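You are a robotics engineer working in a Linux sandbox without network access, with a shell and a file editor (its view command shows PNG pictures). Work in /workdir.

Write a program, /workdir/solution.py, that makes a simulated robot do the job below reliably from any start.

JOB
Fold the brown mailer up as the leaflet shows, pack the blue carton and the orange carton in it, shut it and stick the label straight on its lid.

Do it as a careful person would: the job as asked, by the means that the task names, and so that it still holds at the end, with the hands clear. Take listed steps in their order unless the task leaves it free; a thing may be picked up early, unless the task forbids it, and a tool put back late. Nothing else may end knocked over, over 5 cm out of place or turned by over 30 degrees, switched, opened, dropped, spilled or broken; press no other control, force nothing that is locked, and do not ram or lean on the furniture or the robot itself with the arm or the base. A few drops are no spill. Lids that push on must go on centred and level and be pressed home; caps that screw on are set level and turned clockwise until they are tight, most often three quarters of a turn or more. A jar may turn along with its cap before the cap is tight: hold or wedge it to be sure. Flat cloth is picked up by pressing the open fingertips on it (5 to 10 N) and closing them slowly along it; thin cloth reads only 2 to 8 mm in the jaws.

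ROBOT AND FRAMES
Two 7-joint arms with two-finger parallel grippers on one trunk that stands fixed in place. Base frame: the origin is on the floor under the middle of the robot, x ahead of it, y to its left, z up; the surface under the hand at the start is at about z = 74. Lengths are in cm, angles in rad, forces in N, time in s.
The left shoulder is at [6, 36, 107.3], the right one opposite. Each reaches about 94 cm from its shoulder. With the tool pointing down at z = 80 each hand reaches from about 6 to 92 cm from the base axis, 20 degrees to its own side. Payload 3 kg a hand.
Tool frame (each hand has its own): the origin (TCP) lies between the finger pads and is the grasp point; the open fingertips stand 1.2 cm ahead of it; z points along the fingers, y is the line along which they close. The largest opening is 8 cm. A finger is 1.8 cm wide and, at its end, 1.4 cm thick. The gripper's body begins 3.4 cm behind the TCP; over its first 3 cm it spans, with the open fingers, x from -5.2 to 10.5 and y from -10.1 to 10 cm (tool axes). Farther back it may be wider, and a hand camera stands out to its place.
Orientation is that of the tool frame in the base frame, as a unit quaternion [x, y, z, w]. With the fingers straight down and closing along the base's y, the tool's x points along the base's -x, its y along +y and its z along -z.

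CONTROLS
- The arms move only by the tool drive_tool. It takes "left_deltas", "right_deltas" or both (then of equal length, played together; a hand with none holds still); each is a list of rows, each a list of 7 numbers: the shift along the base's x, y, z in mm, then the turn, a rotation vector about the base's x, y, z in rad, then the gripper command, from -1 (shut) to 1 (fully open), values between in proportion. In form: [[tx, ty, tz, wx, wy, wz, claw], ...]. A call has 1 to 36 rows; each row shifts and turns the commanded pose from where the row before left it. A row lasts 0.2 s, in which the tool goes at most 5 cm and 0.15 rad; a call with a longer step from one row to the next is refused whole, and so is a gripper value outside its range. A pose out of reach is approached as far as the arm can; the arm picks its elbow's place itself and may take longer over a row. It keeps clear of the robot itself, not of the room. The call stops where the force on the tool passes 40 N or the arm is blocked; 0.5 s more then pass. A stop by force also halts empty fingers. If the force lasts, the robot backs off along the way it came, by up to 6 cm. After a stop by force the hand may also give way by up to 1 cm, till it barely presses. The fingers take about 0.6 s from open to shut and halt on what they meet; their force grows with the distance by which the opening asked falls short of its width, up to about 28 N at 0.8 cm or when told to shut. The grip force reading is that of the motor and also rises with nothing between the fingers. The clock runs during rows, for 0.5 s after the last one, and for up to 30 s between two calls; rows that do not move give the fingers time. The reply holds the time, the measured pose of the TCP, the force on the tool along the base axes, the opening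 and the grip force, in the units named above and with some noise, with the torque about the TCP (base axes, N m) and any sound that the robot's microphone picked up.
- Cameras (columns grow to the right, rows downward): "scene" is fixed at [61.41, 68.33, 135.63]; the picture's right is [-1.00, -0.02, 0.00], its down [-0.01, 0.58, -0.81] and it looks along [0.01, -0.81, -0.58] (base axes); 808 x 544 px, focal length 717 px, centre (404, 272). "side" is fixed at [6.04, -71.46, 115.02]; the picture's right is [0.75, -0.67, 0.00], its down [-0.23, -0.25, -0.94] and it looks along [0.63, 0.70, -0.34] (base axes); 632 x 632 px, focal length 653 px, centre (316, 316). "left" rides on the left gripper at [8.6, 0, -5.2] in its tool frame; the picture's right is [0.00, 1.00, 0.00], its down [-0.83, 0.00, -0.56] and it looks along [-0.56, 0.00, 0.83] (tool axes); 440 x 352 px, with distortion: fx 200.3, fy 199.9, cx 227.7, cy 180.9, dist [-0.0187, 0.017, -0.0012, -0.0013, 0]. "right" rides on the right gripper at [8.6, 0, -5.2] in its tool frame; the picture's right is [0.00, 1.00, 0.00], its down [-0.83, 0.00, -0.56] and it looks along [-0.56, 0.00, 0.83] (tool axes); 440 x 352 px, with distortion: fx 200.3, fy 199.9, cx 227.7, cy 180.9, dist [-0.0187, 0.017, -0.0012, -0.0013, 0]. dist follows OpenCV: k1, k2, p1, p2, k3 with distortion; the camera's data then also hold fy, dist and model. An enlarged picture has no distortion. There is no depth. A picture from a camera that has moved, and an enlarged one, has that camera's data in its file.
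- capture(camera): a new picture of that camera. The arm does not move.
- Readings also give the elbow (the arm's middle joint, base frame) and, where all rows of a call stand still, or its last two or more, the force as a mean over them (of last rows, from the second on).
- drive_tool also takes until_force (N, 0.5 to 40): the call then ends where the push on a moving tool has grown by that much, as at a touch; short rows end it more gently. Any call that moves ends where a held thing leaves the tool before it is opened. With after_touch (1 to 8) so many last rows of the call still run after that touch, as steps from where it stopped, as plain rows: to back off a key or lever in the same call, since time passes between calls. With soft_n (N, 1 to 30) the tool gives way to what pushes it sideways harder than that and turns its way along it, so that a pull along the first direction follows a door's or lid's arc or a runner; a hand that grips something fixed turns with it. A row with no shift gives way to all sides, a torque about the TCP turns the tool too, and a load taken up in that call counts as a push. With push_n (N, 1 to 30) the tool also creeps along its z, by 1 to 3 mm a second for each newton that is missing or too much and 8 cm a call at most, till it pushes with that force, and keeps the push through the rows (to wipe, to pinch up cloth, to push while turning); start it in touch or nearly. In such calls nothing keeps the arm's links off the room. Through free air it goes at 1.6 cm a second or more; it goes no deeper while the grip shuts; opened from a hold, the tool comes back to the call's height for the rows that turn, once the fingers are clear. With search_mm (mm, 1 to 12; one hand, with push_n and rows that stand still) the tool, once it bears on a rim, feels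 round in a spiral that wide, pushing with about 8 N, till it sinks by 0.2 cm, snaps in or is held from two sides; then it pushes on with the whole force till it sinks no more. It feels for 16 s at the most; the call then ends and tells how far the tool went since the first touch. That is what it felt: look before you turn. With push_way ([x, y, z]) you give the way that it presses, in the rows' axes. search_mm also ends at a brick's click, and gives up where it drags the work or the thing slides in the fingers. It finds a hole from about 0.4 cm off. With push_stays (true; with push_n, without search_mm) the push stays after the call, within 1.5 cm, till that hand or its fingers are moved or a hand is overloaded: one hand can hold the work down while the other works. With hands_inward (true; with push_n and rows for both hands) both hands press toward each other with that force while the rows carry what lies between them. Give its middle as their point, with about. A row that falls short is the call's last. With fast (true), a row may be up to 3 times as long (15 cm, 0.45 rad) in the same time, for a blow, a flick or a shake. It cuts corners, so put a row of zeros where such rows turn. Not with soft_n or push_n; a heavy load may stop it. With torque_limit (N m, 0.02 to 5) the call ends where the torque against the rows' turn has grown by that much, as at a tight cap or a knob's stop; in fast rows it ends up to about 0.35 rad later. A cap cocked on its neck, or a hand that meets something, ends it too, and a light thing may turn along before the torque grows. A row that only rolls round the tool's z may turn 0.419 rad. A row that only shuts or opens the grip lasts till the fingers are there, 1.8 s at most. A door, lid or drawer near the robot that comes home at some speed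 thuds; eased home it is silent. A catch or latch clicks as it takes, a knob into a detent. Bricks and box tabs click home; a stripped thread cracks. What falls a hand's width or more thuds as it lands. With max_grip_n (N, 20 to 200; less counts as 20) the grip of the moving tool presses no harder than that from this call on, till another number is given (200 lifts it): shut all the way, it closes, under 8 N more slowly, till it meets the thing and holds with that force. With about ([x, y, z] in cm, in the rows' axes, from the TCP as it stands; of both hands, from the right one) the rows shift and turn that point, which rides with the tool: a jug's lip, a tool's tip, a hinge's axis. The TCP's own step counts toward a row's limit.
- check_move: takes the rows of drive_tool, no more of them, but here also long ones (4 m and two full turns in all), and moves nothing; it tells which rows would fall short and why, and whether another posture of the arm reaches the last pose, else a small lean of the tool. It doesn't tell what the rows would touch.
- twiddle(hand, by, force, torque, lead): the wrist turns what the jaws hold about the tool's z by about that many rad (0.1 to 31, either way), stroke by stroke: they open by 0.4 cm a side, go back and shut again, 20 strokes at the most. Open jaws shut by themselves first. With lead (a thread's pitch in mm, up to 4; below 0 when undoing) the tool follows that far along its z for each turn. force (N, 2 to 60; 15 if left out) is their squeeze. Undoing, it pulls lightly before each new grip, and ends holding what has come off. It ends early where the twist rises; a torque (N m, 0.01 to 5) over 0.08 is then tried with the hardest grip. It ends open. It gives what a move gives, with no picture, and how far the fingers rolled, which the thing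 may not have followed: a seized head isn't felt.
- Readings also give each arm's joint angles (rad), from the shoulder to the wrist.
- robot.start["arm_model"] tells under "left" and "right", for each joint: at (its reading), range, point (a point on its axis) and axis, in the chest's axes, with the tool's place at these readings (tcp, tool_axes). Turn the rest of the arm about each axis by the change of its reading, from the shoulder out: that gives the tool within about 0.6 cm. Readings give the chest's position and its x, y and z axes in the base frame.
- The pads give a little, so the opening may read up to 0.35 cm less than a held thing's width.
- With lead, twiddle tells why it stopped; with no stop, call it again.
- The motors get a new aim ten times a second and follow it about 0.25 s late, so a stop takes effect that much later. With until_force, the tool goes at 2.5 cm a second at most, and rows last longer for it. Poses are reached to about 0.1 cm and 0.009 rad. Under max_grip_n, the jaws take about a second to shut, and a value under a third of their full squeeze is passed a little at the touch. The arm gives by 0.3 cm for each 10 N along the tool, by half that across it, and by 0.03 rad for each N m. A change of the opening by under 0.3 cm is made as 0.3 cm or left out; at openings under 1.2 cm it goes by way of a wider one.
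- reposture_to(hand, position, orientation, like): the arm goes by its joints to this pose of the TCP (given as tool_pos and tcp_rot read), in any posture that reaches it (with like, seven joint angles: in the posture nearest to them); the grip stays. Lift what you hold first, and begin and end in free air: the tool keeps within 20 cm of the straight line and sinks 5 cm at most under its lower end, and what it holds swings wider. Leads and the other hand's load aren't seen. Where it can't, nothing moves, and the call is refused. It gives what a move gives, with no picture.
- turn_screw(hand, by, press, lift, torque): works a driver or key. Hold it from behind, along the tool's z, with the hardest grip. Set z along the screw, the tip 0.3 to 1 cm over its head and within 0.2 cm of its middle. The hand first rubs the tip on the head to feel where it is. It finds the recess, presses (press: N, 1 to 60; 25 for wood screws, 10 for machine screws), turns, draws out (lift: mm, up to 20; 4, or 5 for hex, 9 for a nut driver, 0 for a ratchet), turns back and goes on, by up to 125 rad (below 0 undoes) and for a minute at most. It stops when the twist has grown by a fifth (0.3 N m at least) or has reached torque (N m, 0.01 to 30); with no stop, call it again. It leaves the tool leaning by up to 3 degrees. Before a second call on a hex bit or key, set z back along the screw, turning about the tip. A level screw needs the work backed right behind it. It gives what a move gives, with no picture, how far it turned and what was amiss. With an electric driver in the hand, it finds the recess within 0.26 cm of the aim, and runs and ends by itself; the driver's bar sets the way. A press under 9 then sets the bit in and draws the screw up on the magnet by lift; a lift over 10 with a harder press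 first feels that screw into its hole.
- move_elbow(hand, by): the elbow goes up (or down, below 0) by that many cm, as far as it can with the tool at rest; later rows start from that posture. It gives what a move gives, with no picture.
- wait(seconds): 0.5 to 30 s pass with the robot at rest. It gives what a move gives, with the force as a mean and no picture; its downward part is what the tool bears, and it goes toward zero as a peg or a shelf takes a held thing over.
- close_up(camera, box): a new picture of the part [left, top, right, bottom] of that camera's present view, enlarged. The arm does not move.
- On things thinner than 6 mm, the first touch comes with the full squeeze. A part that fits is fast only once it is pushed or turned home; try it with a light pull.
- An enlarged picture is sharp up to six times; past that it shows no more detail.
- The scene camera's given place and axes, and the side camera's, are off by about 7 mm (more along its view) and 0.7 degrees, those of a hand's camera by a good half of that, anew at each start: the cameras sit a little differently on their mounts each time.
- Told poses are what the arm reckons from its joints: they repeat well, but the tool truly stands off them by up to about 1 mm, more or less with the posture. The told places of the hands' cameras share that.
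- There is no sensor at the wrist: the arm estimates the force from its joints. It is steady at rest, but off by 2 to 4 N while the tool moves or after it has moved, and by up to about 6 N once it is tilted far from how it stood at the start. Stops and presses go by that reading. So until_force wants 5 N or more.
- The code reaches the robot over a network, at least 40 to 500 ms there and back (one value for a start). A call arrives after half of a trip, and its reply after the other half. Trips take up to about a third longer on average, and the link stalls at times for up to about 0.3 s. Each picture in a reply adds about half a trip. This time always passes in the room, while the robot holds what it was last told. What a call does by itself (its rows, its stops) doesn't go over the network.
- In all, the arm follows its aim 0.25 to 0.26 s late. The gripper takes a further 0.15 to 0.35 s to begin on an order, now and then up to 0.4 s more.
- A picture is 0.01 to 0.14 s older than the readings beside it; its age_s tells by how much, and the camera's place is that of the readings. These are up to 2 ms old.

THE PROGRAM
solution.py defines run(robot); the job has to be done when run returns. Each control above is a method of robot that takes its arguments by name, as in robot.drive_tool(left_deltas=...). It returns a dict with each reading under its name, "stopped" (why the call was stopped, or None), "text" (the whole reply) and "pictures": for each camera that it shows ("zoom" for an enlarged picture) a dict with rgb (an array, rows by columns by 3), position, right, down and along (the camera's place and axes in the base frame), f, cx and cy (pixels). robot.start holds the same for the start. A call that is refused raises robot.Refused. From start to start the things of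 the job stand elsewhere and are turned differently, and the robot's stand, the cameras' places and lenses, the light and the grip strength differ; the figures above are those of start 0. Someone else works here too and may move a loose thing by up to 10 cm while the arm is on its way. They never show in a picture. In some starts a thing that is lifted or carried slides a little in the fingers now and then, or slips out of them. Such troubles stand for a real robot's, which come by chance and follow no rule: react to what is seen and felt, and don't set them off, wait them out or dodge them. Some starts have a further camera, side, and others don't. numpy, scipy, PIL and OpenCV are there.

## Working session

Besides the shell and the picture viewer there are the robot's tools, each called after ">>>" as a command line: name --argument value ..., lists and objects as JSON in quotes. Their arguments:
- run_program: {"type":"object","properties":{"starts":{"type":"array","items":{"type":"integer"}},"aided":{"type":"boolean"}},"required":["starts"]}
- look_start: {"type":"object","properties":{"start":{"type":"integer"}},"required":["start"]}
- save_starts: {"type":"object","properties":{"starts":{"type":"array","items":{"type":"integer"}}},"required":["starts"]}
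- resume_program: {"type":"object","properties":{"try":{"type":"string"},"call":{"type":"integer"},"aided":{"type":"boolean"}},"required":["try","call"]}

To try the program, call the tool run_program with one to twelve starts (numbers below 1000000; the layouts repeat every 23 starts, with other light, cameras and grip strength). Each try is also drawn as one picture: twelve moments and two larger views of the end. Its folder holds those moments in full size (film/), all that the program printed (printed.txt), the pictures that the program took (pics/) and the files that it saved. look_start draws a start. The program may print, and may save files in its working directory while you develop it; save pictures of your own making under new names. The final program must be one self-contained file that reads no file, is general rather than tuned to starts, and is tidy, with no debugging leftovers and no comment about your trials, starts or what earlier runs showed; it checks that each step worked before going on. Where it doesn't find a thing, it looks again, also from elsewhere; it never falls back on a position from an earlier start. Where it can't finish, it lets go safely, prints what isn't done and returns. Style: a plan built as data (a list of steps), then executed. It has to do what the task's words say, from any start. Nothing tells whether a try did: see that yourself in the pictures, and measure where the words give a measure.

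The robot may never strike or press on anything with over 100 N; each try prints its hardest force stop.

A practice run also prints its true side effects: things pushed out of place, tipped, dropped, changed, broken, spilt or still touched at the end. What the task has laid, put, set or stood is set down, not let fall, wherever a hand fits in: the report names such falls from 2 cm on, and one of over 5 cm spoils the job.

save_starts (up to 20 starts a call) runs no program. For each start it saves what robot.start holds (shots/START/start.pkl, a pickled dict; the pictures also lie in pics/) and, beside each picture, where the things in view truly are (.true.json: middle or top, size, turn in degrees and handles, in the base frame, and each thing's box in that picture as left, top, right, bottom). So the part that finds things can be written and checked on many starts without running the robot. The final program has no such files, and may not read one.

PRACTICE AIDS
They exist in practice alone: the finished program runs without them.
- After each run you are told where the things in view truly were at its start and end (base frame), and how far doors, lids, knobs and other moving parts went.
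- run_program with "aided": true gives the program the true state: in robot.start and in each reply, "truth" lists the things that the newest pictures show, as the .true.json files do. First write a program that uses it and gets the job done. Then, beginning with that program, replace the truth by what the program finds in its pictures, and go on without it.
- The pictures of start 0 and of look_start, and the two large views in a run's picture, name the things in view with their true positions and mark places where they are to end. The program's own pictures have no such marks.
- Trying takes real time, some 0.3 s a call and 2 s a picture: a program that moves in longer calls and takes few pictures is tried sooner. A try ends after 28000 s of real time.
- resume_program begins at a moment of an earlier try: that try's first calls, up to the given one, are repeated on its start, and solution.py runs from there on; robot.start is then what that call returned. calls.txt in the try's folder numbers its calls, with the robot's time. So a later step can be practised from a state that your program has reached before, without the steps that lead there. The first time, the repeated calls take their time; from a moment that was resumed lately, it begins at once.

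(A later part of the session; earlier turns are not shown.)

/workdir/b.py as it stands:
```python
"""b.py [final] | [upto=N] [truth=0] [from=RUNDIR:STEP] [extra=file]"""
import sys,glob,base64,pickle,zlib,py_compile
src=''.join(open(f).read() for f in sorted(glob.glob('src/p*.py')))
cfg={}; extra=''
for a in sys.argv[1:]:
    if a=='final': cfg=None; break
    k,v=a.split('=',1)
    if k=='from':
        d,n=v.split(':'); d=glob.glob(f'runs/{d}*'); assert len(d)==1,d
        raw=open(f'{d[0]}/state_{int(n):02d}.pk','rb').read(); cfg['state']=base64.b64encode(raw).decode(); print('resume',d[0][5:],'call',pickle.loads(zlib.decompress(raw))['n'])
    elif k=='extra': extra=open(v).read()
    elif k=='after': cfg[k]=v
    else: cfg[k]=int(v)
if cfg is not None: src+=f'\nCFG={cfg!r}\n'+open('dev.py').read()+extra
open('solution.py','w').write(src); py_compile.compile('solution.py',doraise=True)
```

```bash
cd /workdir; cut -c1-170 runs/091_start296/log.txt | tail -42; ls runs/091_start296/film | tail -4
```

```text
339 759s see_label:1655<take_label:1662 L[0,0,0]w8.0 
341 761s take_label:1668<lay_label:1682 L[0,0,0]w8.0 
342 764s take_label:1672<lay_label:1682 L[-1,-2,0]w4.5 
343 766s take_label:1672<lay_label:1682 L[-1,0,-1]w4.5 
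344 771s take_label:1672<lay_label:1682 L[0,-1,-1]w1.2 Lb=(60.5,31.4,8.6,-106)
345 772s take_label:1672<lay_label:1682 L[2,-3,-1]w0.1 Lb=(60.5,31.4,8.6,-105,t1)
346 776s take_label:1674<lay_label:1682 L[-2,-2,0]w0.1 Lb=(56.0,32.7,14.9,-106,t59)
347 778s see_label:1655<take_label:1675 L[-1,-1,-1]w0.1 Lb=(58.3,34.1,18.6,-106,t77)
349 783s lay_label:1685 L[-1,1,-1]w0.1 R[0,2,-1]w0.0 Lb=(58.5,-8.0,14.5,-91,t55)
350 783s confirm:1255<lay_label:1686 Lb=(58.4,-8.0,14.4,-91,t55)
352 785s lay_label:1687 L[-2,0,0]w0.1 Lb=(58.5,-8.0,9.4,-91,t55)
353 787s lay_label:1688 L[-1,-3,0]w0.1 M=(57.1,-4.9,0.1,-91) B=(57.5,-1.1,1.4,89) O=(57.6,-7.6,1.4,-90) Lb=(57.9,-7.9,6.9,-91,t9)
354 789s lay_label:1689 R[2,2,0]w0.0 
355 792s lay_label:1690 R[-1,3,9]w0.0 l=91 tf=88 Lb=(57.9,-8.0,6.8,-91,t15)
356 793s lay_label:1692 L[-1,-1,-2]w1.4 R[-1,3,8]w0.0 l=92 Lb=(57.8,-8.0,6.8,-91,t26)
357 796s lay_label:1693 L[-1,-1,0]w1.4 R[-1,3,8]w0.0 Lb=(57.4,-8.0,5.6,-91,t3)
358 800s lay_label:1694 L[0,-1,-1]w0.0 R[-1,2,8]w0.0 Lb=(57.4,-8.0,5.5,-91,t1)
359 802s lay_label:1695 R[0,2,-3]w0.0 Lb=(57.4,-8.0,5.4,-91,t3)
360 805s go_home:1132<look:1235 L[0,1,1]w8.0 R[-1,-1,-2]w8.0 
361 808s go_home:1140<look:1235 L[-2,-1,0]w8.0 
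LOOK 808s err [0.18 0.04 0.4 ] Lw=89(-6) Rw=89(-21)
== 21 press the label on (call 363)
364 813s press_label:1700 R[0,-1,0]w0.0 
366 815s press_label:1703 R[2,0,1]w0.0 
367 817s press_label:1704 R[1,0,0]w0.0  STOP stopped in row 5 (right hand): the force on the tool changed by as much as was asked; the commanded pose now lies on the row'
368 818s press_label:1705 R[1,-1,-2]w0.0 
369 819s press_label:1703 R[1,-1,-2]w0.0 
370 821s press_label:1704 R[1,0,0]w0.0  STOP stopped in row 5 (right hand): the force on the tool changed by as much as was asked; the commanded pose now lies on the row'
371 822s press_label:1705 R[0,1,-3]w0.0 
372 823s press_label:1703 R[0,1,-1]w0.0 
373 825s press_label:1704 R[0,0,-1]w0.0  STOP stopped in row 5 (right hand): the force on the tool changed by as much as was asked; the commanded pose now lies on the row
374 826s press_label:1705 R[1,0,-4]w0.0 
375 827s press_label:1703 R[0,0,-2]w0.0 
376 829s press_label:1704 R[1,0,1]w0.0  STOP stopped in row 5 (right hand): the force on the tool changed by as much as was asked; the commanded pose now lies on the row'
377 830s press_label:1705 R[2,-1,-1]w0.0 
378 832s press_label:1703 R[1,0,-1]w0.0 
379 833s press_label:1704 R[0,-1,0]w0.0  STOP stopped in row 5 (right hand): the force on the tool changed by as much as was asked; the commanded pose now lies on the row
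380 834s press_label:1705 R[1,0,-2]w0.0 
381 837s go_home:1132<look:1235 L[-1,0,0]w8.0 R[1,4,-4]w8.0 
LOOK 837s err [0.21 0.03 0.44] Lw=89(-6) Rw=89(-22)
END 837.3
PRINT END
08_476s.png
09_659s.png
10_734s.png
11_838s.png
```

View /workdir/runs/091_start296/film.png

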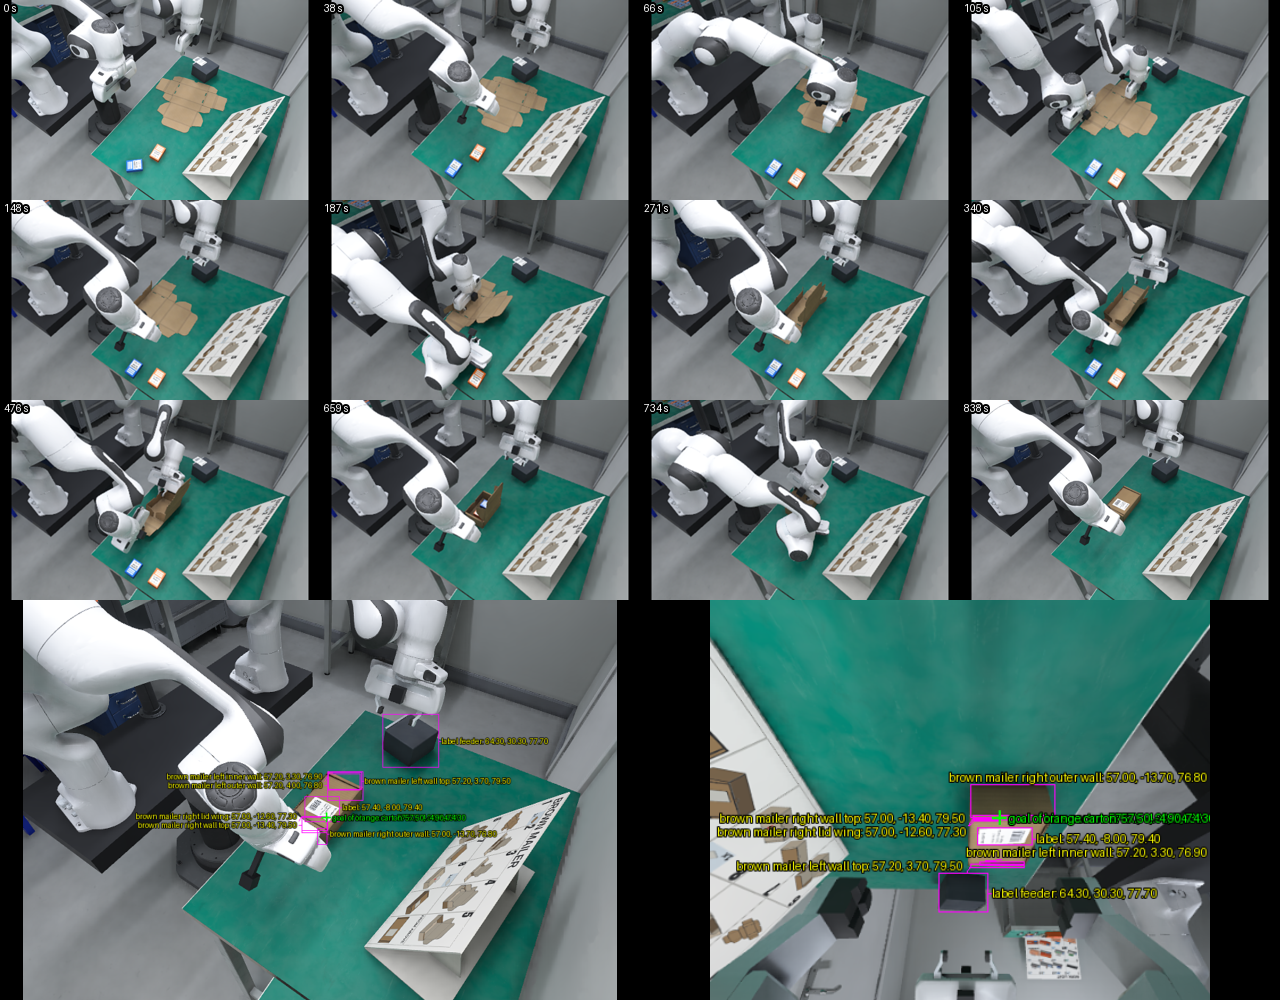

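```bash
cd /workdir && python3 b.py final && wc -l solution.py && grep -n "truth\|pickle\|open(\|print(" solution.py; cat src/p1.py | sed -n 22,116p
```

```text
1780 solution.py
373:def footprint(solids, grid=GRID):
383:    stamp = footprint(solids_of(dict(x=0, y=0, z=0, yaw=yaw)), STAMP)
508:    floor = footprint(mailer_solids(box)[:1])
515:    cells = footprint([Frame(**box).point(prism(outline, 0, 0))])
916:    return footprint([corners for corners in mailer_solids(box) if corners[:, 2].max() > box["z"] + 3])
921:    return footprint([np.vstack([Frame(**state).point(prism(outline, 0, 0)) for state in states])
941:    return footprint([Frame(**state).point(flat) for state in slide_route(box, site)])
965:    return not (footprint(carton_with(0.3)(carton)) & keep_out).any()
971:    others = footprint([carton_with(2)(other)[0] for name, other in cartons.items() if name != colour])
1068:        if margins.min() >= 0 and room[footprint(mailer_solids(route[-1]))].min() > 0:
1211:        around = self.table & (room_left(footprint(mailer_solids(self.box))) > 1.5)
1214:        cartons = footprint([block(*CARTON)(carton)[0] for carton in self.cartons.values()])
1217:                          | footprint(block(*LABEL, 0)(self.label) + feeder_top(self.label)))
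1309:        around = self.table & ~self.obstacles & ~footprint(mailer_solids(self.box))
1761:            print(f"Could not {step.title} this time: {trouble}.")
1776:            print(f"Stopped: {trouble}. Not done: {'; '.join(step.title for step in plan[number:])}.")
1780:    print("The mailer is folded, packed, shut and labelled.")
OTHER = {"left": "right", "right": "left"}
X, Y, Z = np.eye(3)


class Trouble(Exception):
    """A step did not come out as it should."""


# ---------------------------------------------------------------- frames and poses

def vec(*values):
    return np.array(values, float)


def cos_sin(angle):
    return math.cos(math.radians(angle)), math.sin(math.radians(angle))


def wrap(angle, period=360):
    return (angle + period / 2) % period - period / 2


def about(axis, angle):
    return Rotation.from_rotvec(np.asarray(axis) * math.radians(angle))


def steps(first, last, stride):
    """Evenly spaced values from first to last, at most a stride apart."""
    return np.linspace(first, last, 1 + max(1, math.ceil(abs(last - first) / stride)))


def is_near(state, place, along, across, turned):
    return (abs(state["x"] - place["x"]) < along and abs(state["y"] - place["y"]) < across
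            and abs(wrap(state["yaw"] - place["yaw"])) < turned)


def attitude(yaw=0, lean_x=0, lean_y=0):
    """A downward hand turned by yaw, its wrist leaning toward the base's x and y."""
    lean = Rotation.from_rotvec(np.radians([-lean_y, lean_x, 0]))
    return lean * about(Z, yaw) * about(Y, 180)


def yaw_and_lean(hand, rot):
    """The arguments of attitude, with the yaw on the branch this hand's wrist can take."""
    up = -rot.apply(Z)
    across = math.hypot(up[0], up[1])
    lean = up[:2] / max(across, 1e-12) * math.degrees(math.atan2(across, up[2]))
    ahead = -(Rotation.from_rotvec(np.radians([lean[1], -lean[0], 0])) * rot).apply(X)
    middle = 65 * SIGN[hand]
    return vec(middle + wrap(math.degrees(math.atan2(ahead[1], ahead[0])) - middle), *lean)


class Pose(namedtuple("Pose", "at rot gap")):
    """Place and orientation of the tool, and the opening of its fingers."""

    def shifted(self, x=0, y=0, z=0):
        return self._replace(at=self.at + vec(x, y, z))

    def level(self, z):
        return self._replace(at=vec(self.at[0], self.at[1], z))

    def opened(self, gap):
        return self._replace(gap=gap)

    def turned(self, turn, pivot):
        return Pose(pivot + turn.apply(self.at - pivot), turn * self.rot, self.gap)

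    def on(self, hand):
        """A right-hand pose as it is for this hand."""
        if hand == "right":
            return self
        flip = np.diag([-1.0, 1, 1])
        rot = Rotation.from_matrix(flip @ self.rot.as_matrix() @ np.diag([1.0, -1, 1]))
        return Pose(flip @ self.at, rot, self.gap)


class Frame:
    """An upright frame, given by the x, y, z and yaw of a thing's state."""

    def __init__(self, x, y, z, yaw, **_):
        self.origin, self.turn = vec(x, y, z), about(Z, yaw)

    def point(self, points):
        return self.origin + self.turn.apply(points)

    def local_point(self, points):
        return self.turn.inv().apply(points - self.origin)

    def pose(self, pose):
        return Pose(self.point(pose.at), self.turn * pose.rot, pose.gap)

    def local_pose(self, pose):
        return Pose(self.local_point(pose.at), self.turn.inv() * pose.rot, pose.gap)
```

>>> run_program --starts '[400,401,402,403,404,405,406,407,408,409,410,411]'

```text
start 400: the program ran to its end; ended at 823 s after 389 calls; force stops 0; side effects: none; picture: runs/092_start400/film.png
truly, at the start (base frame, cm): brown mailer middle [67.0, -21.6, 74.1], turned 40.0 degrees; blue carton middle [61.9, -47.2, 75.1], turned -39.0 degrees; brown mailer inside top [66.7, -21.3, 74.3], turned 40.0 degrees; orange carton middle [77.8, -40.6, 75.1], turned 12.0 degrees; label middle [69.1, 9.8, 81.5], turned -121.0 degrees; label feeder middle [73.0, 7.4, 77.7], turned -121.0 degrees; brown mailer right lid wing middle [64.1, -3.1, 74.1], turned to 0.0 degrees (shut 90.0, open 0.0); brown mailer right back ear middle [70.3, -8.6, 74.1], turned to 0.0 degrees (shut 90.0, open 0.0); brown mailer lid middle [56.8, -9.4, 74.1], turned to -0.0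 degrees (shut 90.0, open 0.0); brown mailer tuck flap middle [52.0, -3.6, 74.1], turned to -0.0 degrees (shut 90.0, open 0.0); brown mailer right inner wall middle [80.4, -10.5, 74.1], turned to 0.0 degrees (shut 90.0, open 0.0); brown mailer right wall top middle [78.1, -12.4, 74.1], turned to 0.0 degrees (shut 90.0, open 0.0); brown mailer right outer wall middle [75.8, -14.3, 74.1], turned to -0.0 degrees (shut 90.0, open 0.0); brown mailer back wall middle [61.8, -15.4, 74.1], turned to -0.0 degrees (shut 90.0, open 0.0); brown mailer left inner wall middle [53.5, -32.8, 74.1], turned to 0.0 degrees (shut 90.0, open 0.0); brown mailer left wall top middle [55.8, -30.9, 74.1], turned to 0.0 degrees (shut 90.0, open 0.0)
truly, at the end (base frame, cm): brown mailer middle [57.0, -8.9, 74.1], turned -90.0 degrees; blue carton middle [57.2, -4.6, 75.4], turned -91.0 degrees; brown mailer inside top [57.4, -8.9, 74.3], turned -90.0 degrees; orange carton middle [57.3, -11.4, 75.4], turned -91.0 degrees; label middle [57.1, -11.9, 79.4], turned -91.0 degrees; label feeder middle [73.0, 7.4, 77.7], turned -121.0 degrees; brown mailer right wall top middle [57.0, -17.4, 79.5], turned to 89.7 degrees (shut 90.0, open 0.0); brown mailer left wall top middle [57.0, -0.4, 79.5], turned to 90.1 degrees (shut 90.0, open 0.0); brown mailer right back ear middle [60.0, -17.4, 76.6], turned to 89.5 degrees (shut 90.0, open 0.0); brown mailer left back ear middle [60.0, -0.4, 76.6], turned to 89.5 degrees (shut 90.0, open 0.0); brown mailer left outer wall middle [57.0, -0.1, 76.8], turned to 89.5 degrees (shut 90.0, open 0.0); brown mailer right outer wall middle [57.0, -17.8, 76.8], turned to 89.5 degrees (shut 90.0, open 0.0); brown mailer right lid wing middle [57.0, -16.7, 77.3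], turned to 88.8 degrees (shut 90.0, open 0.0); brown mailer left lid wing middle [57.0, -1.2, 77.3], turned to 88.8 degrees (shut 90.0, open 0.0); brown mailer right inner wall middle [57.0, -17.1, 76.9], turned to 89.5 degrees (shut 90.0, open 0.0); brown mailer left inner wall middle [57.0, -0.8, 76.8], turned to 89.1 degrees (shut 90.0, open 0.0)
truly, parts that move: brown mailer right lid wing turns from 90 (shut) to 0 (open) degrees: 0 at the start, -10.6 to 152.7 on the way, 88.8 at the end; brown mailer right back ear turns from 90 (shut) to 0 (open) degrees: 0 at the start, -45.8 to 150.5 on the way, 89.5 at the end; brown mailer lid turns from 90 (shut) to 0 (open) degrees: -0 at the start, -20.3 to 91.5 on the way, 91.5 at the end; brown mailer tuck flap turns from 90 (shut) to 0 (open) degrees: -0 at the start, -0.1 to 102.6 on the way, 88 at the end; brown mailer right inner wall turns from 90 (shut) to 0 (open) degrees: 0 at the start, 0 to 104.6 on the way, 89.5 at the end; brown mailer right wall top turns from 90 (shut) to 0 (open) degrees: 0 at the start, -0.4 to 99.1 on the way, 89.7 at the end; brown mailer right outer wall turns from 90 (shut) to 0 (open) degrees: -0 at the start, -0.6 to 90.5 on the way, 89.5 at the end; brown mailer back wall turns from 90 (shut) to 0 (open) degrees: -0 at the start, -0 to 152.8 on the way, 91 at the end
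The mailer is folded, packed, shut and labelled.

start 401: the program ran to its end; ended at 728 s after 347 calls; force stops 2, the hardest at 42 N; side effects: none; picture: runs/092_start401/film.png
truly, at the start (base frame, cm): brown mailer middle [65.1, 1.3, 74.1], turned 53.0 degrees; blue carton middle [61.7, -25.6, 75.1], turned 168.0 degrees; brown mailer inside top [64.8, 1.5, 74.3], turned 53.0 degrees; orange carton middle [75.8, -23.2, 75.1], turned -102.0 degrees; label middle [85.4, 29.4, 81.5], turned -62.0 degrees; brown mailer tuck flap middle [46.3, 15.3, 74.1], turned to -0.0 degrees (shut 90.0, open 0.0); brown mailer right lid wing middle [58.0, 18.6, 74.1], turned to 0.0 degrees (shut 90.0, open 0.0); brown mailer lid middle [52.3, 10.8, 74.1], turned to -0.0 degrees (shut 90.0, open 0.0); brown mailer right back ear middle [65.3, 14.7, 74.1], turned to 0.0 degrees (shut 90.0, open 0.0); brown mailer left front ear middle [65.0, -12.1, 74.1], turned to -0.0 degrees (shut 90.0, open 0.0); brown mailer left inner wall middle [54.7, -12.7, 74.1], turned to 0.0 degrees (shut 90.0, open 0.0); brown mailer back wall middle [58.7, 6.1, 74.1], turned to -0.0 degrees (shut 90.0, open 0.0); brown mailer left lid wing middle [46.5, 3.2, 74.1], turned to 0.0 degrees (shut 90.0, open 0.0); brown mailer left wall top middle [56.5, -10.3, 74.1], turned to 0.0 degrees (shut 90.0, open 0.0); brown mailer left outer wall middle [58.3, -7.9, 74.1], turned to -0.0 degrees (shut 90.0, open 0.0); brown mailer right outer wall middle [72.0, 10.5, 74.1], turned to -0.0 degrees (shut 90.0, open 0.0)
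truly, at the end (base frame, cm): brown mailer middle [63.6, 10.0, 74.1], turned -90.0 degrees; blue carton middle [64.2, 14.4, 75.4], turned 87.0 degrees; brown mailer inside top [64.0, 10.0, 74.3], turned -90.0 degrees; orange carton middle [64.6, 7.4, 75.4], turned -90.0 degrees; label middle [85.4, 29.4, 81.5], turned -62.0 degrees; brown mailer left lid wing middle [63.4, 17.7, 80.9], turned to 87.7 degrees (shut 90.0, open 0.0); brown mailer right lid wing middle [63.5, 2.2, 80.9], turned to 87.7 degrees (shut 90.0, open 0.0); brown mailer left wall top middle [63.6, 18.5, 79.5], turned to 90.4 degrees (shut 90.0, open 0.0); brown mailer right wall top middle [63.7, 1.4, 79.5], turned to 89.0 degrees (shut 90.0, open 0.0); brown mailer left outer wall middle [63.6, 18.8, 76.8], turned to 89.5 degrees (shut 90.0, open 0.0); brown mailer right outer wall middle [63.7, 1.1, 76.8], turned to 89.5 degrees (shut 90.0, open 0.0); brown mailer left inner wall middle [63.6, 18.1, 76.8], turned to 88.8 degrees (shut 90.0, open 0.0); brown mailer left front ear middle [60.6, 18.4, 76.6], turned to 89.5 degrees (shut 90.0, open 0.0); brown mailer right inner wall middle [63.7, 1.8, 76.9], turned to 90.2 degrees (shut 90.0, open 0.0); brown mailer right front ear middle [60.7, 1.4, 76.6], turned to 89.5 degrees (shut 90.0, open 0.0); brown mailer left back ear middle [66.6, 18.5, 76.6], turned to 89.5 degrees (shut 90.0, open 0.0)
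truly, parts that move: brown mailer tuck flap turns from 90 (shut) to 0 (open) degrees: -0 at the start, -39.7 to 97.4 on the way, -0.3 at the end; brown mailer right lid wing turns from 90 (shut) to 0 (open) degrees: 0 at the start, -10.9 to 156.1 on the way, 87.7 at the end; brown mailer lid turns from 90 (shut) to 0 (open) degrees: -0 at the start, -21.3 to 89.4 on the way, 88.1 at the end; brown mailer right back ear turns from 90 (shut) to 0 (open) degrees: 0 at the start, -40.8 to 149.4 on the way, 89.5 at the end; brown mailer left front ear turns from 90 (shut) to 0 (open) degrees: -0 at the start, -32.5 to 150.3 on the way, 89.5 at the end; brown mailer left inner wall turns from 90 (shut) to 0 (open) degrees: 0 at the start, -0.4 to 99.6 on the way, 88.8 at the end; brown mailer back wall turns from 90 (shut) to 0 (open) degrees: -0 at the start, -0 to 151.5 on the way, 91.1 at the end; brown mailer left lid wing turns from 90 (shut) to 0 (open) degrees: 0 at the start, 0 to 154.8 on the way, 87.7 at the end
Could not slide the mailer to the table's edge this time: stopped in row 15 (right hand): the force on the tool passed its limit at 40 N (the readings are from after the stop); the commanded pose is now the measured one.
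Could not shut the lid this time: stopped in row 7 (left hand): the force on the tool passed its limit at 42 N (the readings are from after the stop); the commanded pose is now the measured one.
Stopped: every try has failed. Not done: shut the lid; lay the label on the lid; press the label on.

start 402: the program ran to its end; ended at 947 s after 388 calls; force stops 0; side effects: none; picture: runs/092_start402/film.png
truly, at the start (base frame, cm): brown mailer middle [60.6, 5.9, 74.1], turned 175.0 degrees; blue carton middle [70.0, -29.7, 75.1], turned 98.0 degrees; brown mailer inside top [60.6, 5.5, 74.3], turned 175.0 degrees; orange carton middle [69.1, -42.1, 75.1], turned -95.0 degrees; label middle [71.6, 24.4, 81.5], turned -100.0 degrees; brown mailer front wall middle [61.4, 13.9, 74.1], turned to 0.0 degrees (shut 90.0, open 0.0); brown mailer right front ear middle [50.6, 14.9, 74.1], turned to -0.0 degrees (shut 90.0, open 0.0); brown mailer right outer wall middle [49.2, 7.0, 74.1], turned to -0.0 degrees (shut 90.0, open 0.0); brown mailer right wall top middle [46.2, 7.3, 74.1], turned to -0.0 degrees (shut 90.0, open 0.0); label feeder middle [76.1, 23.6, 77.7], turned -100.0 degrees; brown mailer right inner wall middle [43.3, 7.6, 74.1], turned to -0.0 degrees (shut 90.0, open 0.0); brown mailer left front ear middle [72.2, 12.8, 74.1], turned to -0.0 degrees (shut 90.0, open 0.0); brown mailer tuck flap middle [58.4, -17.4, 74.1], turned to -0.0 degrees (shut 90.0, open 0.0); brown mailer right back ear middle [49.1, -0.9, 74.1], turned to 0.0 degrees (shut 90.0, open 0.0); brown mailer back wall middle [59.8, -2.1, 74.1], turned to -0.0 degrees (shut 90.0, open 0.0); brown mailer right lid wing middle [49.5, -9.1, 74.1], turned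 to 0.0 degrees (shut 90.0, open 0.0)
truly, at the end (base frame, cm): brown mailer middle [57.2, -5.0, 74.1], turned -89.0 degrees; blue carton middle [57.7, -0.7, 75.4], turned 90.0 degrees; brown mailer inside top [57.6, -5.0, 74.3], turned -89.0 degrees; orange carton middle [57.8, -7.5, 75.4], turned -89.0 degrees; label middle [57.5, -8.1, 79.4], turned -89.0 degrees; label feeder middle [76.1, 23.6, 77.7], turned -99.0 degrees; brown mailer right wall top middle [57.3, -13.5, 79.5], turned to 90.2 degrees (shut 90.0, open 0.0); brown mailer left wall top middle [57.1, 3.5, 79.5], turned to 89.2 degrees (shut 90.0, open 0.0); brown mailer right back ear middle [60.3, -13.5, 76.6], turned to 89.5 degrees (shut 90.0, open 0.0); brown mailer left back ear middle [60.1, 3.6, 76.6], turned to 89.5 degrees (shut 90.0, open 0.0); brown mailer right outer wall middle [57.3, -13.8, 76.8], turned to 89.5 degrees (shut 90.0, open 0.0); brown mailer left outer wall middle [57.1, 3.9, 76.8], turned to 89.5 degrees (shut 90.0, open 0.0); brown mailer right lid wing middle [57.4, -12.7, 77.3], turned to 88.8 degrees (shut 90.0, open 0.0); brown mailer right inner wall middle [57.3, -13.1, 76.8], turned to 89.0 degrees (shut 90.0, open 0.0); brown mailer left lid wing middle [57.2, 2.8, 77.3], turned to 88.8 degrees (shut 90.0, open 0.0); brown mailer left inner wall middle [57.1, 3.2, 76.9], turned to 90.1 degrees (shut 90.0, open 0.0)
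truly, parts that move: brown mailer front wall turns from 90 (shut) to 0 (open) degrees: 0 at the start, -0.4 to 146.7 on the way, 89.4 at the end; brown mailer right front ear turns from 90 (shut) to 0 (open) degrees: -0 at the start, -27.9 to 153.8 on the way, 89.5 at the end; brown mailer right outer wall turns from 90 (shut) to 0 (open) degrees: -0 at the start, -0.5 to 90.5 on the way, 89.5 at the end; brown mailer right wall top turns from 90 (shut) to 0 (open) degrees: -0 at the start, -0.5 to 99.2 on the way, 90.2 at the end; brown mailer right inner wall turns from 90 (shut) to 0 (open) degrees: -0 at the start, -0 to 97.7 on the way, 89 at the end; brown mailer left front ear turns from 90 (shut) to 0 (open) degrees: -0 at the start, -27.9 to 149.7 on the way, 89.5 at the end; brown mailer tuck flap turns from 90 (shut) to 0 (open) degrees: -0 at the start, -0.1 to 102.9 on the way, 88 at the end; brown mailer right back ear turns from 90 (shut) to 0 (open) degrees: 0 at the start, -47.6 to 152 on the way, 89.5 at the end
Could not pack the blue carton this time: the carton is not in the fingers.
The mailer is folded, packed, shut and labelled.

start 403: the program ran to its end; ended at 761 s after 361 calls; force stops 0; side effects: none; picture: runs/092_start403/film.png
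truly, at the start (base frame, cm): brown mailer middle [63.2, -8.9, 74.1], turned -123.0 degrees; blue carton middle [63.8, -46.4, 75.1], turned 111.0 degrees; brown mailer inside top [63.6, -9.1, 74.3], turned -123.0 degrees; orange carton middle [82.2, -33.6, 75.1], turned -30.0 degrees; label middle [72.2, 15.6, 81.5], turned -84.0 degrees; brown mailer right inner wall middle [53.8, -23.6, 74.1], turned to 0.0 degrees (shut 90.0, open 0.0); brown mailer right wall top middle [55.4, -21.1, 74.1], turned to 0.0 degrees (shut 90.0, open 0.0); brown mailer right front ear middle [50.7, -13.7, 74.1], turned to -0.0 degrees (shut 90.0, open 0.0); brown mailer right outer wall middle [57.0, -18.6, 74.1], turned to -0.0 degrees (shut 90.0, open 0.0); brown mailer right back ear middle [64.0, -22.3, 74.1], turned to 0.0 degrees (shut 90.0, open 0.0); brown mailer front wall middle [56.5, -4.6, 74.1], turned to 0.0 degrees (shut 90.0, open 0.0); brown mailer left front ear middle [62.5, 4.5, 74.1], turned to -0.0 degrees (shut 90.0, open 0.0); brown mailer right lid wing middle [71.5, -25.7, 74.1], turned to 0.0 degrees (shut 90.0, open 0.0); brown mailer back wall middle [70.0, -13.3, 74.1], turned to -0.0 degrees (shut 90.0, open 0.0); brown mailer left outer wall middle [69.5, 0.7, 74.1], turned to -0.0 degrees (shut 90.0, open 0.0)
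truly, at the end (base frame, cm): brown mailer middle [57.0, -5.2, 74.1], turned -91.0 degrees; blue carton middle [57.6, -1.2, 75.4], turned 88.0 degrees; brown mailer inside top [57.4, -5.2, 74.3], turned -91.0 degrees; orange carton middle [57.4, -7.9, 75.4], turned 90.0 degrees; label middle [57.3, -8.3, 79.4], turned -91.0 degrees; label feeder middle [76.7, 16.1, 77.7], turned -84.0 degrees; brown mailer left wall top middle [57.1, 3.4, 79.5], turned to 89.7 degrees (shut 90.0, open 0.0); brown mailer right wall top middle [56.9, -13.7, 79.4], turned to 90.7 degrees (shut 90.0, open 0.0); brown mailer left back ear middle [60.1, 3.3, 76.6], turned to 89.5 degrees (shut 90.0, open 0.0); brown mailer left outer wall middle [57.1, 3.7, 76.8], turned to 89.5 degrees (shut 90.0, open 0.0); brown mailer right back ear middle [60.0, -13.7, 76.6], turned to 89.5 degrees (shut 90.0, open 0.0); brown mailer right outer wall middle [56.9, -14.0, 76.8], turned to 89.5 degrees (shut 90.0, open 0.0); brown mailer left lid wing middle [57.2, 2.6, 77.3], turned to 88.8 degrees (shut 90.0, open 0.0); brown mailer left inner wall middle [57.1, 3.0, 76.9], turned to 89.5 degrees (shut 90.0, open 0.0); brown mailer right lid wing middle [57.0, -12.9, 77.3], turned to 88.8 degrees (shut 90.0, open 0.0); brown mailer right inner wall middle [57.0, -13.3, 76.8], turned to 88.5 degrees (shut 90.0, open 0.0)
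truly, parts that move: brown mailer right inner wall turns from 90 (shut) to 0 (open) degrees: 0 at the start, 0 to 99 on the way, 88.5 at the end; brown mailer right wall top turns from 90 (shut) to 0 (open) degrees: 0 at the start, -0.4 to 99.1 on the way, 90.7 at the end; brown mailer right front ear turns from 90 (shut) to 0 (open) degrees: -0 at the start, -27.9 to 150.6 on the way, 89.5 at the end; brown mailer right outer wall turns from 90 (shut) to 0 (open) degrees: -0 at the start, -1 to 90.4 on the way, 89.5 at the end; brown mailer right back ear turns from 90 (shut) to 0 (open) degrees: 0 at the start, -46.2 to 152.2 on the way, 89.5 at the end; brown mailer front wall turns from 90 (shut) to 0 (open) degrees: 0 at the start, -0.5 to 146.9 on the way, 89.3 at the end; brown mailer left front ear turns from 90 (shut) to 0 (open) degrees: -0 at the start, -27.9 to 148 on the way, 89.5 at the end; brown mailer right lid wing turns from 90 (shut) to 0 (open) degrees: 0 at the start, -10.3 to 151.3 on the way, 88.8 at the end
The mailer is folded, packed, shut and labelled.

start 404: the program ran to its end; ended at 798 s after 372 calls; force stops 1, the hardest at 49 N; side effects: none; picture: runs/092_start404/film.png
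truly, at the start (base frame, cm): brown mailer middle [66.5, -10.1, 74.1], turned 118.0 degrees; blue carton middle [54.3, -37.9, 75.1], turned -155.0 degrees; brown mailer inside top [66.2, -10.3, 74.3], turned 118.0 degrees; orange carton middle [70.1, -41.9, 75.1], turned 57.0 degrees; label middle [71.5, 21.4, 81.5], turned -89.0 degrees; brown mailer right inner wall middle [58.2, 5.2, 74.1], turned to 0.0 degrees (shut 90.0, open 0.0); brown mailer right wall top middle [59.6, 2.6, 74.1], turned to 0.0 degrees (shut 90.0, open 0.0); label feeder middle [76.0, 21.5, 77.7], turned -89.0 degrees; brown mailer right outer wall middle [61.0, 0.0, 74.1], turned to -0.0 degrees (shut 90.0, open 0.0); brown mailer right front ear middle [68.3, 3.2, 74.1], turned to -0.0 degrees (shut 90.0, open 0.0); brown mailer right back ear middle [54.4, -4.3, 74.1], turned to 0.0 degrees (shut 90.0, open 0.0); brown mailer left lid wing middle [57.0, -26.2, 74.1], turned to 0.0 degrees (shut 90.0, open 0.0); brown mailer tuck flap middle [45.9, -21.3, 74.1], turned to -0.0 degrees (shut 90.0, open 0.0); brown mailer left back ear middle [64.7, -23.4, 74.1], turned to 0.0 degrees (shut 90.0, open 0.0); brown mailer lid middle [52.5, -17.7, 74.1], turned to -0.0 degrees (shut 90.0, open 0.0); brown mailer front wall middle [73.6, -6.3, 74.1], turned to 0.0 degrees (shut 90.0, open 0.0)
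truly, at the end (base frame, cm): brown mailer middle [56.4, -5.7, 74.1], turned -103.0 degrees; blue carton middle [57.8, -1.3, 75.4], turned 72.0 degrees; brown mailer inside top [56.7, -5.8, 74.3], turned -103.0 degrees; orange carton middle [56.1, -8.4, 75.4], turned 80.0 degrees; label middle [71.5, 21.4, 81.5], turned -89.0 degrees; brown mailer left lid wing middle [57.8, 1.9, 80.7], turned to 87.7 degrees (shut 90.0, open 0.0); brown mailer left wall top middle [58.2, 2.6, 79.5], turned to 88.8 degrees (shut 90.0, open 0.0); label feeder middle [76.0, 21.5, 77.7], turned -89.0 degrees; brown mailer left outer wall middle [58.3, 2.9, 76.8], turned to 89.5 degrees (shut 90.0, open 0.0); brown mailer left back ear middle [61.1, 1.9, 76.6], turned to 89.5 degrees (shut 90.0, open 0.0); brown mailer left inner wall middle [58.1, 2.2, 76.9], turned to 90.4 degrees (shut 90.0, open 0.0); brown mailer left front ear middle [55.3, 3.3, 76.6], turned to 89.5 degrees (shut 90.0, open 0.0); brown mailer right lid wing middle [54.4, -13.2, 80.7], turned to 87.7 degrees (shut 90.0, open 0.0); brown mailer right wall top middle [54.5, -14.0, 79.5], turned to 89.4 degrees (shut 90.0, open 0.0); brown mailer right back ear middle [57.4, -14.7, 76.6], turned to 89.5 degrees (shut 90.0, open 0.0); brown mailer right outer wall middle [54.4, -14.3, 76.8], turned to 89.5 degrees (shut 90.0, open 0.0)
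truly, parts that move: brown mailer right inner wall turns from 90 (shut) to 0 (open) degrees: 0 at the start, -0.7 to 99 on the way, 89.9 at the end; brown mailer right wall top turns from 90 (shut) to 0 (open) degrees: 0 at the start, -0.8 to 99.2 on the way, 89.4 at the end; brown mailer right outer wall turns from 90 (shut) to 0 (open) degrees: -0 at the start, -0.4 to 90.5 on the way, 89.5 at the end; brown mailer right front ear turns from 90 (shut) to 0 (open) degrees: -0 at the start, -27.9 to 147 on the way, 89.5 at the end; brown mailer right back ear turns from 90 (shut) to 0 (open) degrees: 0 at the start, -49.1 to 149.9 on the way, 89.5 at the end; brown mailer left lid wing turns from 90 (shut) to 0 (open) degrees: 0 at the start, 0 to 151.8 on the way, 87.7 at the end; brown mailer tuck flap turns from 90 (shut) to 0 (open) degrees: -0 at the start, -63.8 to 99.6 on the way, -24.3 at the end; brown mailer left back ear turns from 90 (shut) to 0 (open) degrees: 0 at the start, -49.1 to 150.9 on the way, 89.5 at the end
Could not shut the lid this time: stopped in row 3 (left hand): the force on the tool passed its limit at 49 N (the readings are from after the stop); the commanded pose is now the measured one.
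Stopped: every try has failed. Not done: shut the lid; lay the label on the lid; press the label on.

start 405: the program ran to its end; ended at 851 s after 419 calls; force stops 0; side effects: none; picture: runs/092_start405/film.png
truly, at the start (base frame, cm): brown mailer middle [66.9, 2.5, 74.1], turned 152.0 degrees; blue carton middle [72.2, -27.0, 75.1], turned -17.0 degrees; brown mailer inside top [66.7, 2.2, 74.3], turned 152.0 degrees; orange carton middle [56.8, -29.2, 75.1], turned -69.0 degrees; label middle [68.5, 27.0, 81.5], turned -58.0 degrees; brown mailer right front ear middle [61.0, 14.6, 74.1], turned to -0.0 degrees (shut 90.0, open 0.0); brown mailer right outer wall middle [56.7, 8.0, 74.1], turned to -0.0 degrees (shut 90.0, open 0.0); brown mailer right wall top middle [54.1, 9.4, 74.1], turned to 0.0 degrees (shut 90.0, open 0.0); brown mailer right inner wall middle [51.5, 10.7, 74.1], turned to 0.0 degrees (shut 90.0, open 0.0); brown mailer front wall middle [70.6, 9.6, 74.1], turned to 0.0 degrees (shut 90.0, open 0.0); label feeder middle [72.3, 29.4, 77.7], turned -58.0 degrees; brown mailer right back ear middle [53.6, 0.7, 74.1], turned to 0.0 degrees (shut 90.0, open 0.0); brown mailer back wall middle [63.1, -4.6, 74.1], turned to -0.0 degrees (shut 90.0, open 0.0); brown mailer left front ear middle [80.2, 4.4, 74.1], turned to -0.0 degrees (shut 90.0, open 0.0); brown mailer left outer wall middle [77.0, -2.9, 74.1], turned to -0.0 degrees (shut 90.0, open 0.0); brown mailer right lid wing middle [50.8, -7.1, 74.1], turned to 0.0 degrees (shut 90.0, open 0.0)
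truly, at the end (base frame, cm): brown mailer middle [57.6, -5.0, 74.1], turned -91.0 degrees; blue carton middle [57.7, -0.4, 75.4], turned -91.0 degrees; brown mailer inside top [58.0, -5.0, 74.3], turned -91.0 degrees; orange carton middle [57.9, -7.5, 75.4], turned -91.0 degrees; label middle [57.8, -8.2, 79.4], turned -90.0 degrees; label feeder middle [72.3, 29.4, 77.7], turned -58.0 degrees; brown mailer left wall top middle [57.7, 3.5, 79.5], turned to 89.8 degrees (shut 90.0, open 0.0); brown mailer right wall top middle [57.4, -13.6, 79.5], turned to 90.0 degrees (shut 90.0, open 0.0); brown mailer left back ear middle [60.7, 3.4, 76.6], turned to 89.5 degrees (shut 90.0, open 0.0); brown mailer right back ear middle [60.4, -13.6, 76.6], turned to 89.5 degrees (shut 90.0, open 0.0); brown mailer left outer wall middle [57.7, 3.8, 76.8], turned to 89.5 degrees (shut 90.0, open 0.0); brown mailer right outer wall middle [57.4, -13.9, 76.8], turned to 89.5 degrees (shut 90.0, open 0.0); brown mailer left lid wing middle [57.7, 2.7, 77.3], turned to 88.8 degrees (shut 90.0, open 0.0); brown mailer left inner wall middle [57.7, 3.1, 76.9], turned to 89.4 degrees (shut 90.0, open 0.0); brown mailer right lid wing middle [57.5, -12.8, 77.3], turned to 88.8 degrees (shut 90.0, open 0.0); brown mailer right inner wall middle [57.4, -13.2, 76.8], turned to 89.2 degrees (shut 90.0, open 0.0)
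truly, parts that move: brown mailer right front ear turns from 90 (shut) to 0 (open) degrees: -0 at the start, -27.9 to 160.4 on the way, 89.5 at the end; brown mailer right outer wall turns from 90 (shut) to 0 (open) degrees: -0 at the start, -0.8 to 90.5 on the way, 89.5 at the end; brown mailer right wall top turns from 90 (shut) to 0 (open) degrees: 0 at the start, -1.3 to 99.3 on the way, 90 at the end; brown mailer right inner wall turns from 90 (shut) to 0 (open) degrees: 0 at the start, -1.3 to 99 on the way, 89.2 at the end; brown mailer front wall turns from 90 (shut) to 0 (open) degrees: 0 at the start, 0 to 146.3 on the way, 89.3 at the end; brown mailer right back ear turns from 90 (shut) to 0 (open) degrees: 0 at the start, -44.7 to 151.9 on the way, 89.5 at the end; brown mailer back wall turns from 90 (shut) to 0 (open) degrees: -0 at the start, -0 to 152.5 on the way, 91 at the end; brown mailer left front ear turns from 90 (shut) to 0 (open) degrees: -0 at the start, -27.9 to 150.7 on the way, 89.5 at the end
Could not move the blue carton aside this time: the carton is not in the fingers.
Could not pack the blue carton this time: the carton is not in the fingers.
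The mailer is folded, packed, shut and labelled.

start 406: the program ran to its end; ended at 950 s after 374 calls; force stops 1, the hardest at 40 N; side effects: none; picture: runs/092_start406/film.png
truly, at the start (base frame, cm): brown mailer middle [61.4, 11.4, 74.1], turned -163.0 degrees; blue carton middle [48.6, -24.6, 75.1], turned 69.0 degrees; brown mailer inside top [61.5, 11.1, 74.3], turned -163.0 degrees; orange carton middle [60.5, -28.7, 75.1], turned 91.0 degrees; label middle [51.9, 32.8, 81.5], turned -68.0 degrees; label feeder middle [56.2, 34.5, 77.7], turned -68.0 degrees; brown mailer front wall middle [59.0, 19.1, 74.1], turned to 0.0 degrees (shut 90.0, open 0.0); brown mailer right front ear middle [48.7, 15.8, 74.1], turned to -0.0 degrees (shut 90.0, open 0.0); brown mailer right outer wall middle [50.5, 8.0, 74.1], turned to -0.0 degrees (shut 90.0, open 0.0); brown mailer right wall top middle [47.6, 7.1, 74.1], turned to 0.0 degrees (shut 90.0, open 0.0); brown mailer left front ear middle [69.4, 22.2, 74.1], turned to -0.0 degrees (shut 90.0, open 0.0); brown mailer right inner wall middle [44.8, 6.2, 74.1], turned to 0.0 degrees (shut 90.0, open 0.0); brown mailer left outer wall middle [72.4, 14.9, 74.1], turned to -0.0 degrees (shut 90.0, open 0.0); brown mailer right back ear middle [53.4, 0.6, 74.1], turned to 0.0 degrees (shut 90.0, open 0.0); brown mailer back wall middle [63.8, 3.7, 74.1], turned to -0.0 degrees (shut 90.0, open 0.0); brown mailer right lid wing middle [57.0, -6.8, 74.1], turned to 0.0 degrees (shut 90.0, open 0.0)
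truly, at the end (base frame, cm): brown mailer middle [57.9, -4.0, 74.1], turned -87.0 degrees; blue carton middle [58.0, 0.3, 75.4], turned 93.0 degrees; brown mailer inside top [58.3, -4.0, 74.3], turned -87.0 degrees; orange carton middle [58.2, -6.5, 75.4], turned 92.0 degrees; label middle [58.4, -7.1, 79.4], turned -86.0 degrees; brown mailer right wall top middle [58.4, -12.5, 79.5], turned to 89.4 degrees (shut 90.0, open 0.0); brown mailer left wall top middle [57.5, 4.5, 79.5], turned to 89.8 degrees (shut 90.0, open 0.0); label feeder middle [56.1, 34.5, 77.7], turned -68.0 degrees; brown mailer right outer wall middle [58.4, -12.9, 76.8], turned to 89.5 degrees (shut 90.0, open 0.0); brown mailer right back ear middle [61.4, -12.4, 76.6], turned to 89.5 degrees (shut 90.0, open 0.0); brown mailer right lid wing middle [58.4, -11.7, 77.3], turned to 88.8 degrees (shut 90.0, open 0.0); brown mailer left back ear middle [60.5, 4.6, 76.6], turned to 89.5 degrees (shut 90.0, open 0.0); brown mailer right inner wall middle [58.3, -12.1, 76.9], turned to 89.8 degrees (shut 90.0, open 0.0); brown mailer left outer wall middle [57.4, 4.8, 76.8], turned to 89.5 degrees (shut 90.0, open 0.0); brown mailer right front ear middle [55.3, -12.7, 76.7], turned to 89.5 degrees (shut 90.0, open 0.0); brown mailer left lid wing middle [57.6, 3.7, 77.3], turned to 88.8 degrees (shut 90.0, open 0.0)
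truly, parts that move: brown mailer front wall turns from 90 (shut) to 0 (open) degrees: 0 at the start, 0 to 146.2 on the way, 89.3 at the end; brown mailer right front ear turns from 90 (shut) to 0 (open) degrees: -0 at the start, -27.9 to 157.5 on the way, 89.5 at the end; brown mailer right outer wall turns from 90 (shut) to 0 (open) degrees: -0 at the start, -0.4 to 90.5 on the way, 89.5 at the end; brown mailer right wall top turns from 90 (shut) to 0 (open) degrees: 0 at the start, -0.4 to 99.2 on the way, 89.4 at the end; brown mailer left front ear turns from 90 (shut) to 0 (open) degrees: -0 at the start, -27.9 to 149.5 on the way, 89.5 at the end; brown mailer right inner wall turns from 90 (shut) to 0 (open) degrees: 0 at the start, -0.1 to 99.1 on the way, 89.8 at the end; brown mailer left outer wall turns from 90 (shut) to 0 (open) degrees: -0 at the start, -0.7 to 90.5 on the way, 89.5 at the end; brown mailer right back ear turns from 90 (shut) to 0 (open) degrees: 0 at the start, -49.6 to 153.9 on the way, 89.5 at the end
Could not shut the lid this time: stopped in row 24 (right hand): the force on the tool passed its limit at 40 N (the readings are from after the stop); the commanded pose is now the measured one.
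The mailer is folded, packed, shut and labelled.

start 407: the program ran to its end; ended at 782 s after 389 calls; force stops 0; side effects: none; picture: runs/092_start407/film.png
truly, at the start (base frame, cm): brown mailer middle [60.3, -10.8, 74.1], turned 34.0 degrees; blue carton middle [71.2, -26.8, 75.1], turned -76.0 degrees; brown mailer inside top [60.1, -10.5, 74.3], turned 34.0 degrees; orange carton middle [52.9, -33.4, 75.1], turned -158.0 degrees; label middle [50.4, 23.8, 81.5], turned -70.0 degrees; brown mailer tuck flap middle [47.2, 8.6, 74.1], turned to -0.0 degrees (shut 90.0, open 0.0); brown mailer left lid wing middle [43.3, -2.9, 74.1], turned to 0.0 degrees (shut 90.0, open 0.0); brown mailer lid middle [51.4, 2.4, 74.1], turned to -0.0 degrees (shut 90.0, open 0.0); brown mailer left front ear middle [55.8, -23.5, 74.1], turned to -0.0 degrees (shut 90.0, open 0.0); brown mailer left back ear middle [46.9, -10.4, 74.1], turned to 0.0 degrees (shut 90.0, open 0.0); brown mailer front wall middle [64.8, -17.5, 74.1], turned to 0.0 degrees (shut 90.0, open 0.0); brown mailer back wall middle [55.8, -4.2, 74.1], turned to -0.0 degrees (shut 90.0, open 0.0); brown mailer right lid wing middle [59.3, 7.8, 74.1], turned to 0.0 degrees (shut 90.0, open 0.0); brown mailer left outer wall middle [50.8, -17.3, 74.1], turned to -0.0 degrees (shut 90.0, open 0.0); brown mailer left wall top middle [48.3, -19.0, 74.1], turned to 0.0 degrees (shut 90.0, open 0.0); brown mailer left inner wall middle [45.9, -20.6, 74.1], turned to 0.0 degrees (shut 90.0, open 0.0)
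truly, at the end (base frame, cm): brown mailer middle [57.0, -5.0, 74.1], turned -90.0 degrees; blue carton middle [57.2, -0.8, 75.4], turned -91.0 degrees; brown mailer inside top [57.4, -5.0, 74.3], turned -90.0 degrees; orange carton middle [57.3, -7.5, 75.4], turned -90.0 degrees; label middle [57.1, -8.1, 79.4], turned -90.0 degrees; label feeder middle [54.7, 25.4, 77.7], turned -70.0 degrees; brown mailer left wall top middle [57.0, 3.5, 79.5], turned to 88.6 degrees (shut 90.0, open 0.0); brown mailer right wall top middle [57.0, -13.5, 79.5], turned to 90.3 degrees (shut 90.0, open 0.0); brown mailer left back ear middle [60.0, 3.5, 76.6], turned to 89.5 degrees (shut 90.0, open 0.0); brown mailer left outer wall middle [57.0, 3.9, 76.8], turned to 89.5 degrees (shut 90.0, open 0.0); brown mailer right outer wall middle [57.0, -13.8, 76.8], turned to 89.5 degrees (shut 90.0, open 0.0); brown mailer left lid wing middle [57.0, 2.7, 77.3], turned to 88.8 degrees (shut 90.0, open 0.0); brown mailer left inner wall middle [57.0, 3.1, 76.9], turned to 90.7 degrees (shut 90.0, open 0.0); brown mailer right inner wall middle [57.0, -13.1, 76.8], turned to 88.9 degrees (shut 90.0, open 0.0); brown mailer left front ear middle [53.9, 3.5, 76.7], turned to 89.5 degrees (shut 90.0, open 0.0); brown mailer right front ear middle [53.9, -13.5, 76.7], turned to 89.5 degrees (shut 90.0, open 0.0)
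truly, parts that move: brown mailer tuck flap turns from 90 (shut) to 0 (open) degrees: -0 at the start, -0 to 102.9 on the way, 88 at the end; brown mailer left lid wing turns from 90 (shut) to 0 (open) degrees: 0 at the start, 0 to 151.8 on the way, 88.8 at the end; brown mailer lid turns from 90 (shut) to 0 (open) degrees: -0 at the start, -20.1 to 91.5 on the way, 91.5 at the end; brown mailer left front ear turns from 90 (shut) to 0 (open) degrees: -0 at the start, -27.9 to 147.6 on the way, 89.5 at the end; brown mailer left back ear turns from 90 (shut) to 0 (open) degrees: 0 at the start, -47 to 152.5 on the way, 89.5 at the end; brown mailer front wall turns from 90 (shut) to 0 (open) degrees: 0 at the start, -0.1 to 146.4 on the way, 89.3 at the end; brown mailer back wall turns from 90 (shut) to 0 (open) degrees: -0 at the start, -0 to 153 on the way, 91 at the end; brown mailer right lid wing turns from 90 (shut) to 0 (open) degrees: 0 at the start, -11.1 to 152.9 on the way, 88.8 at the end
The mailer is folded, packed, shut and labelled.

start 408: the program ran to its end; ended at 885 s after 370 calls; force stops 0; side effects: none; picture: runs/092_start408/film.png
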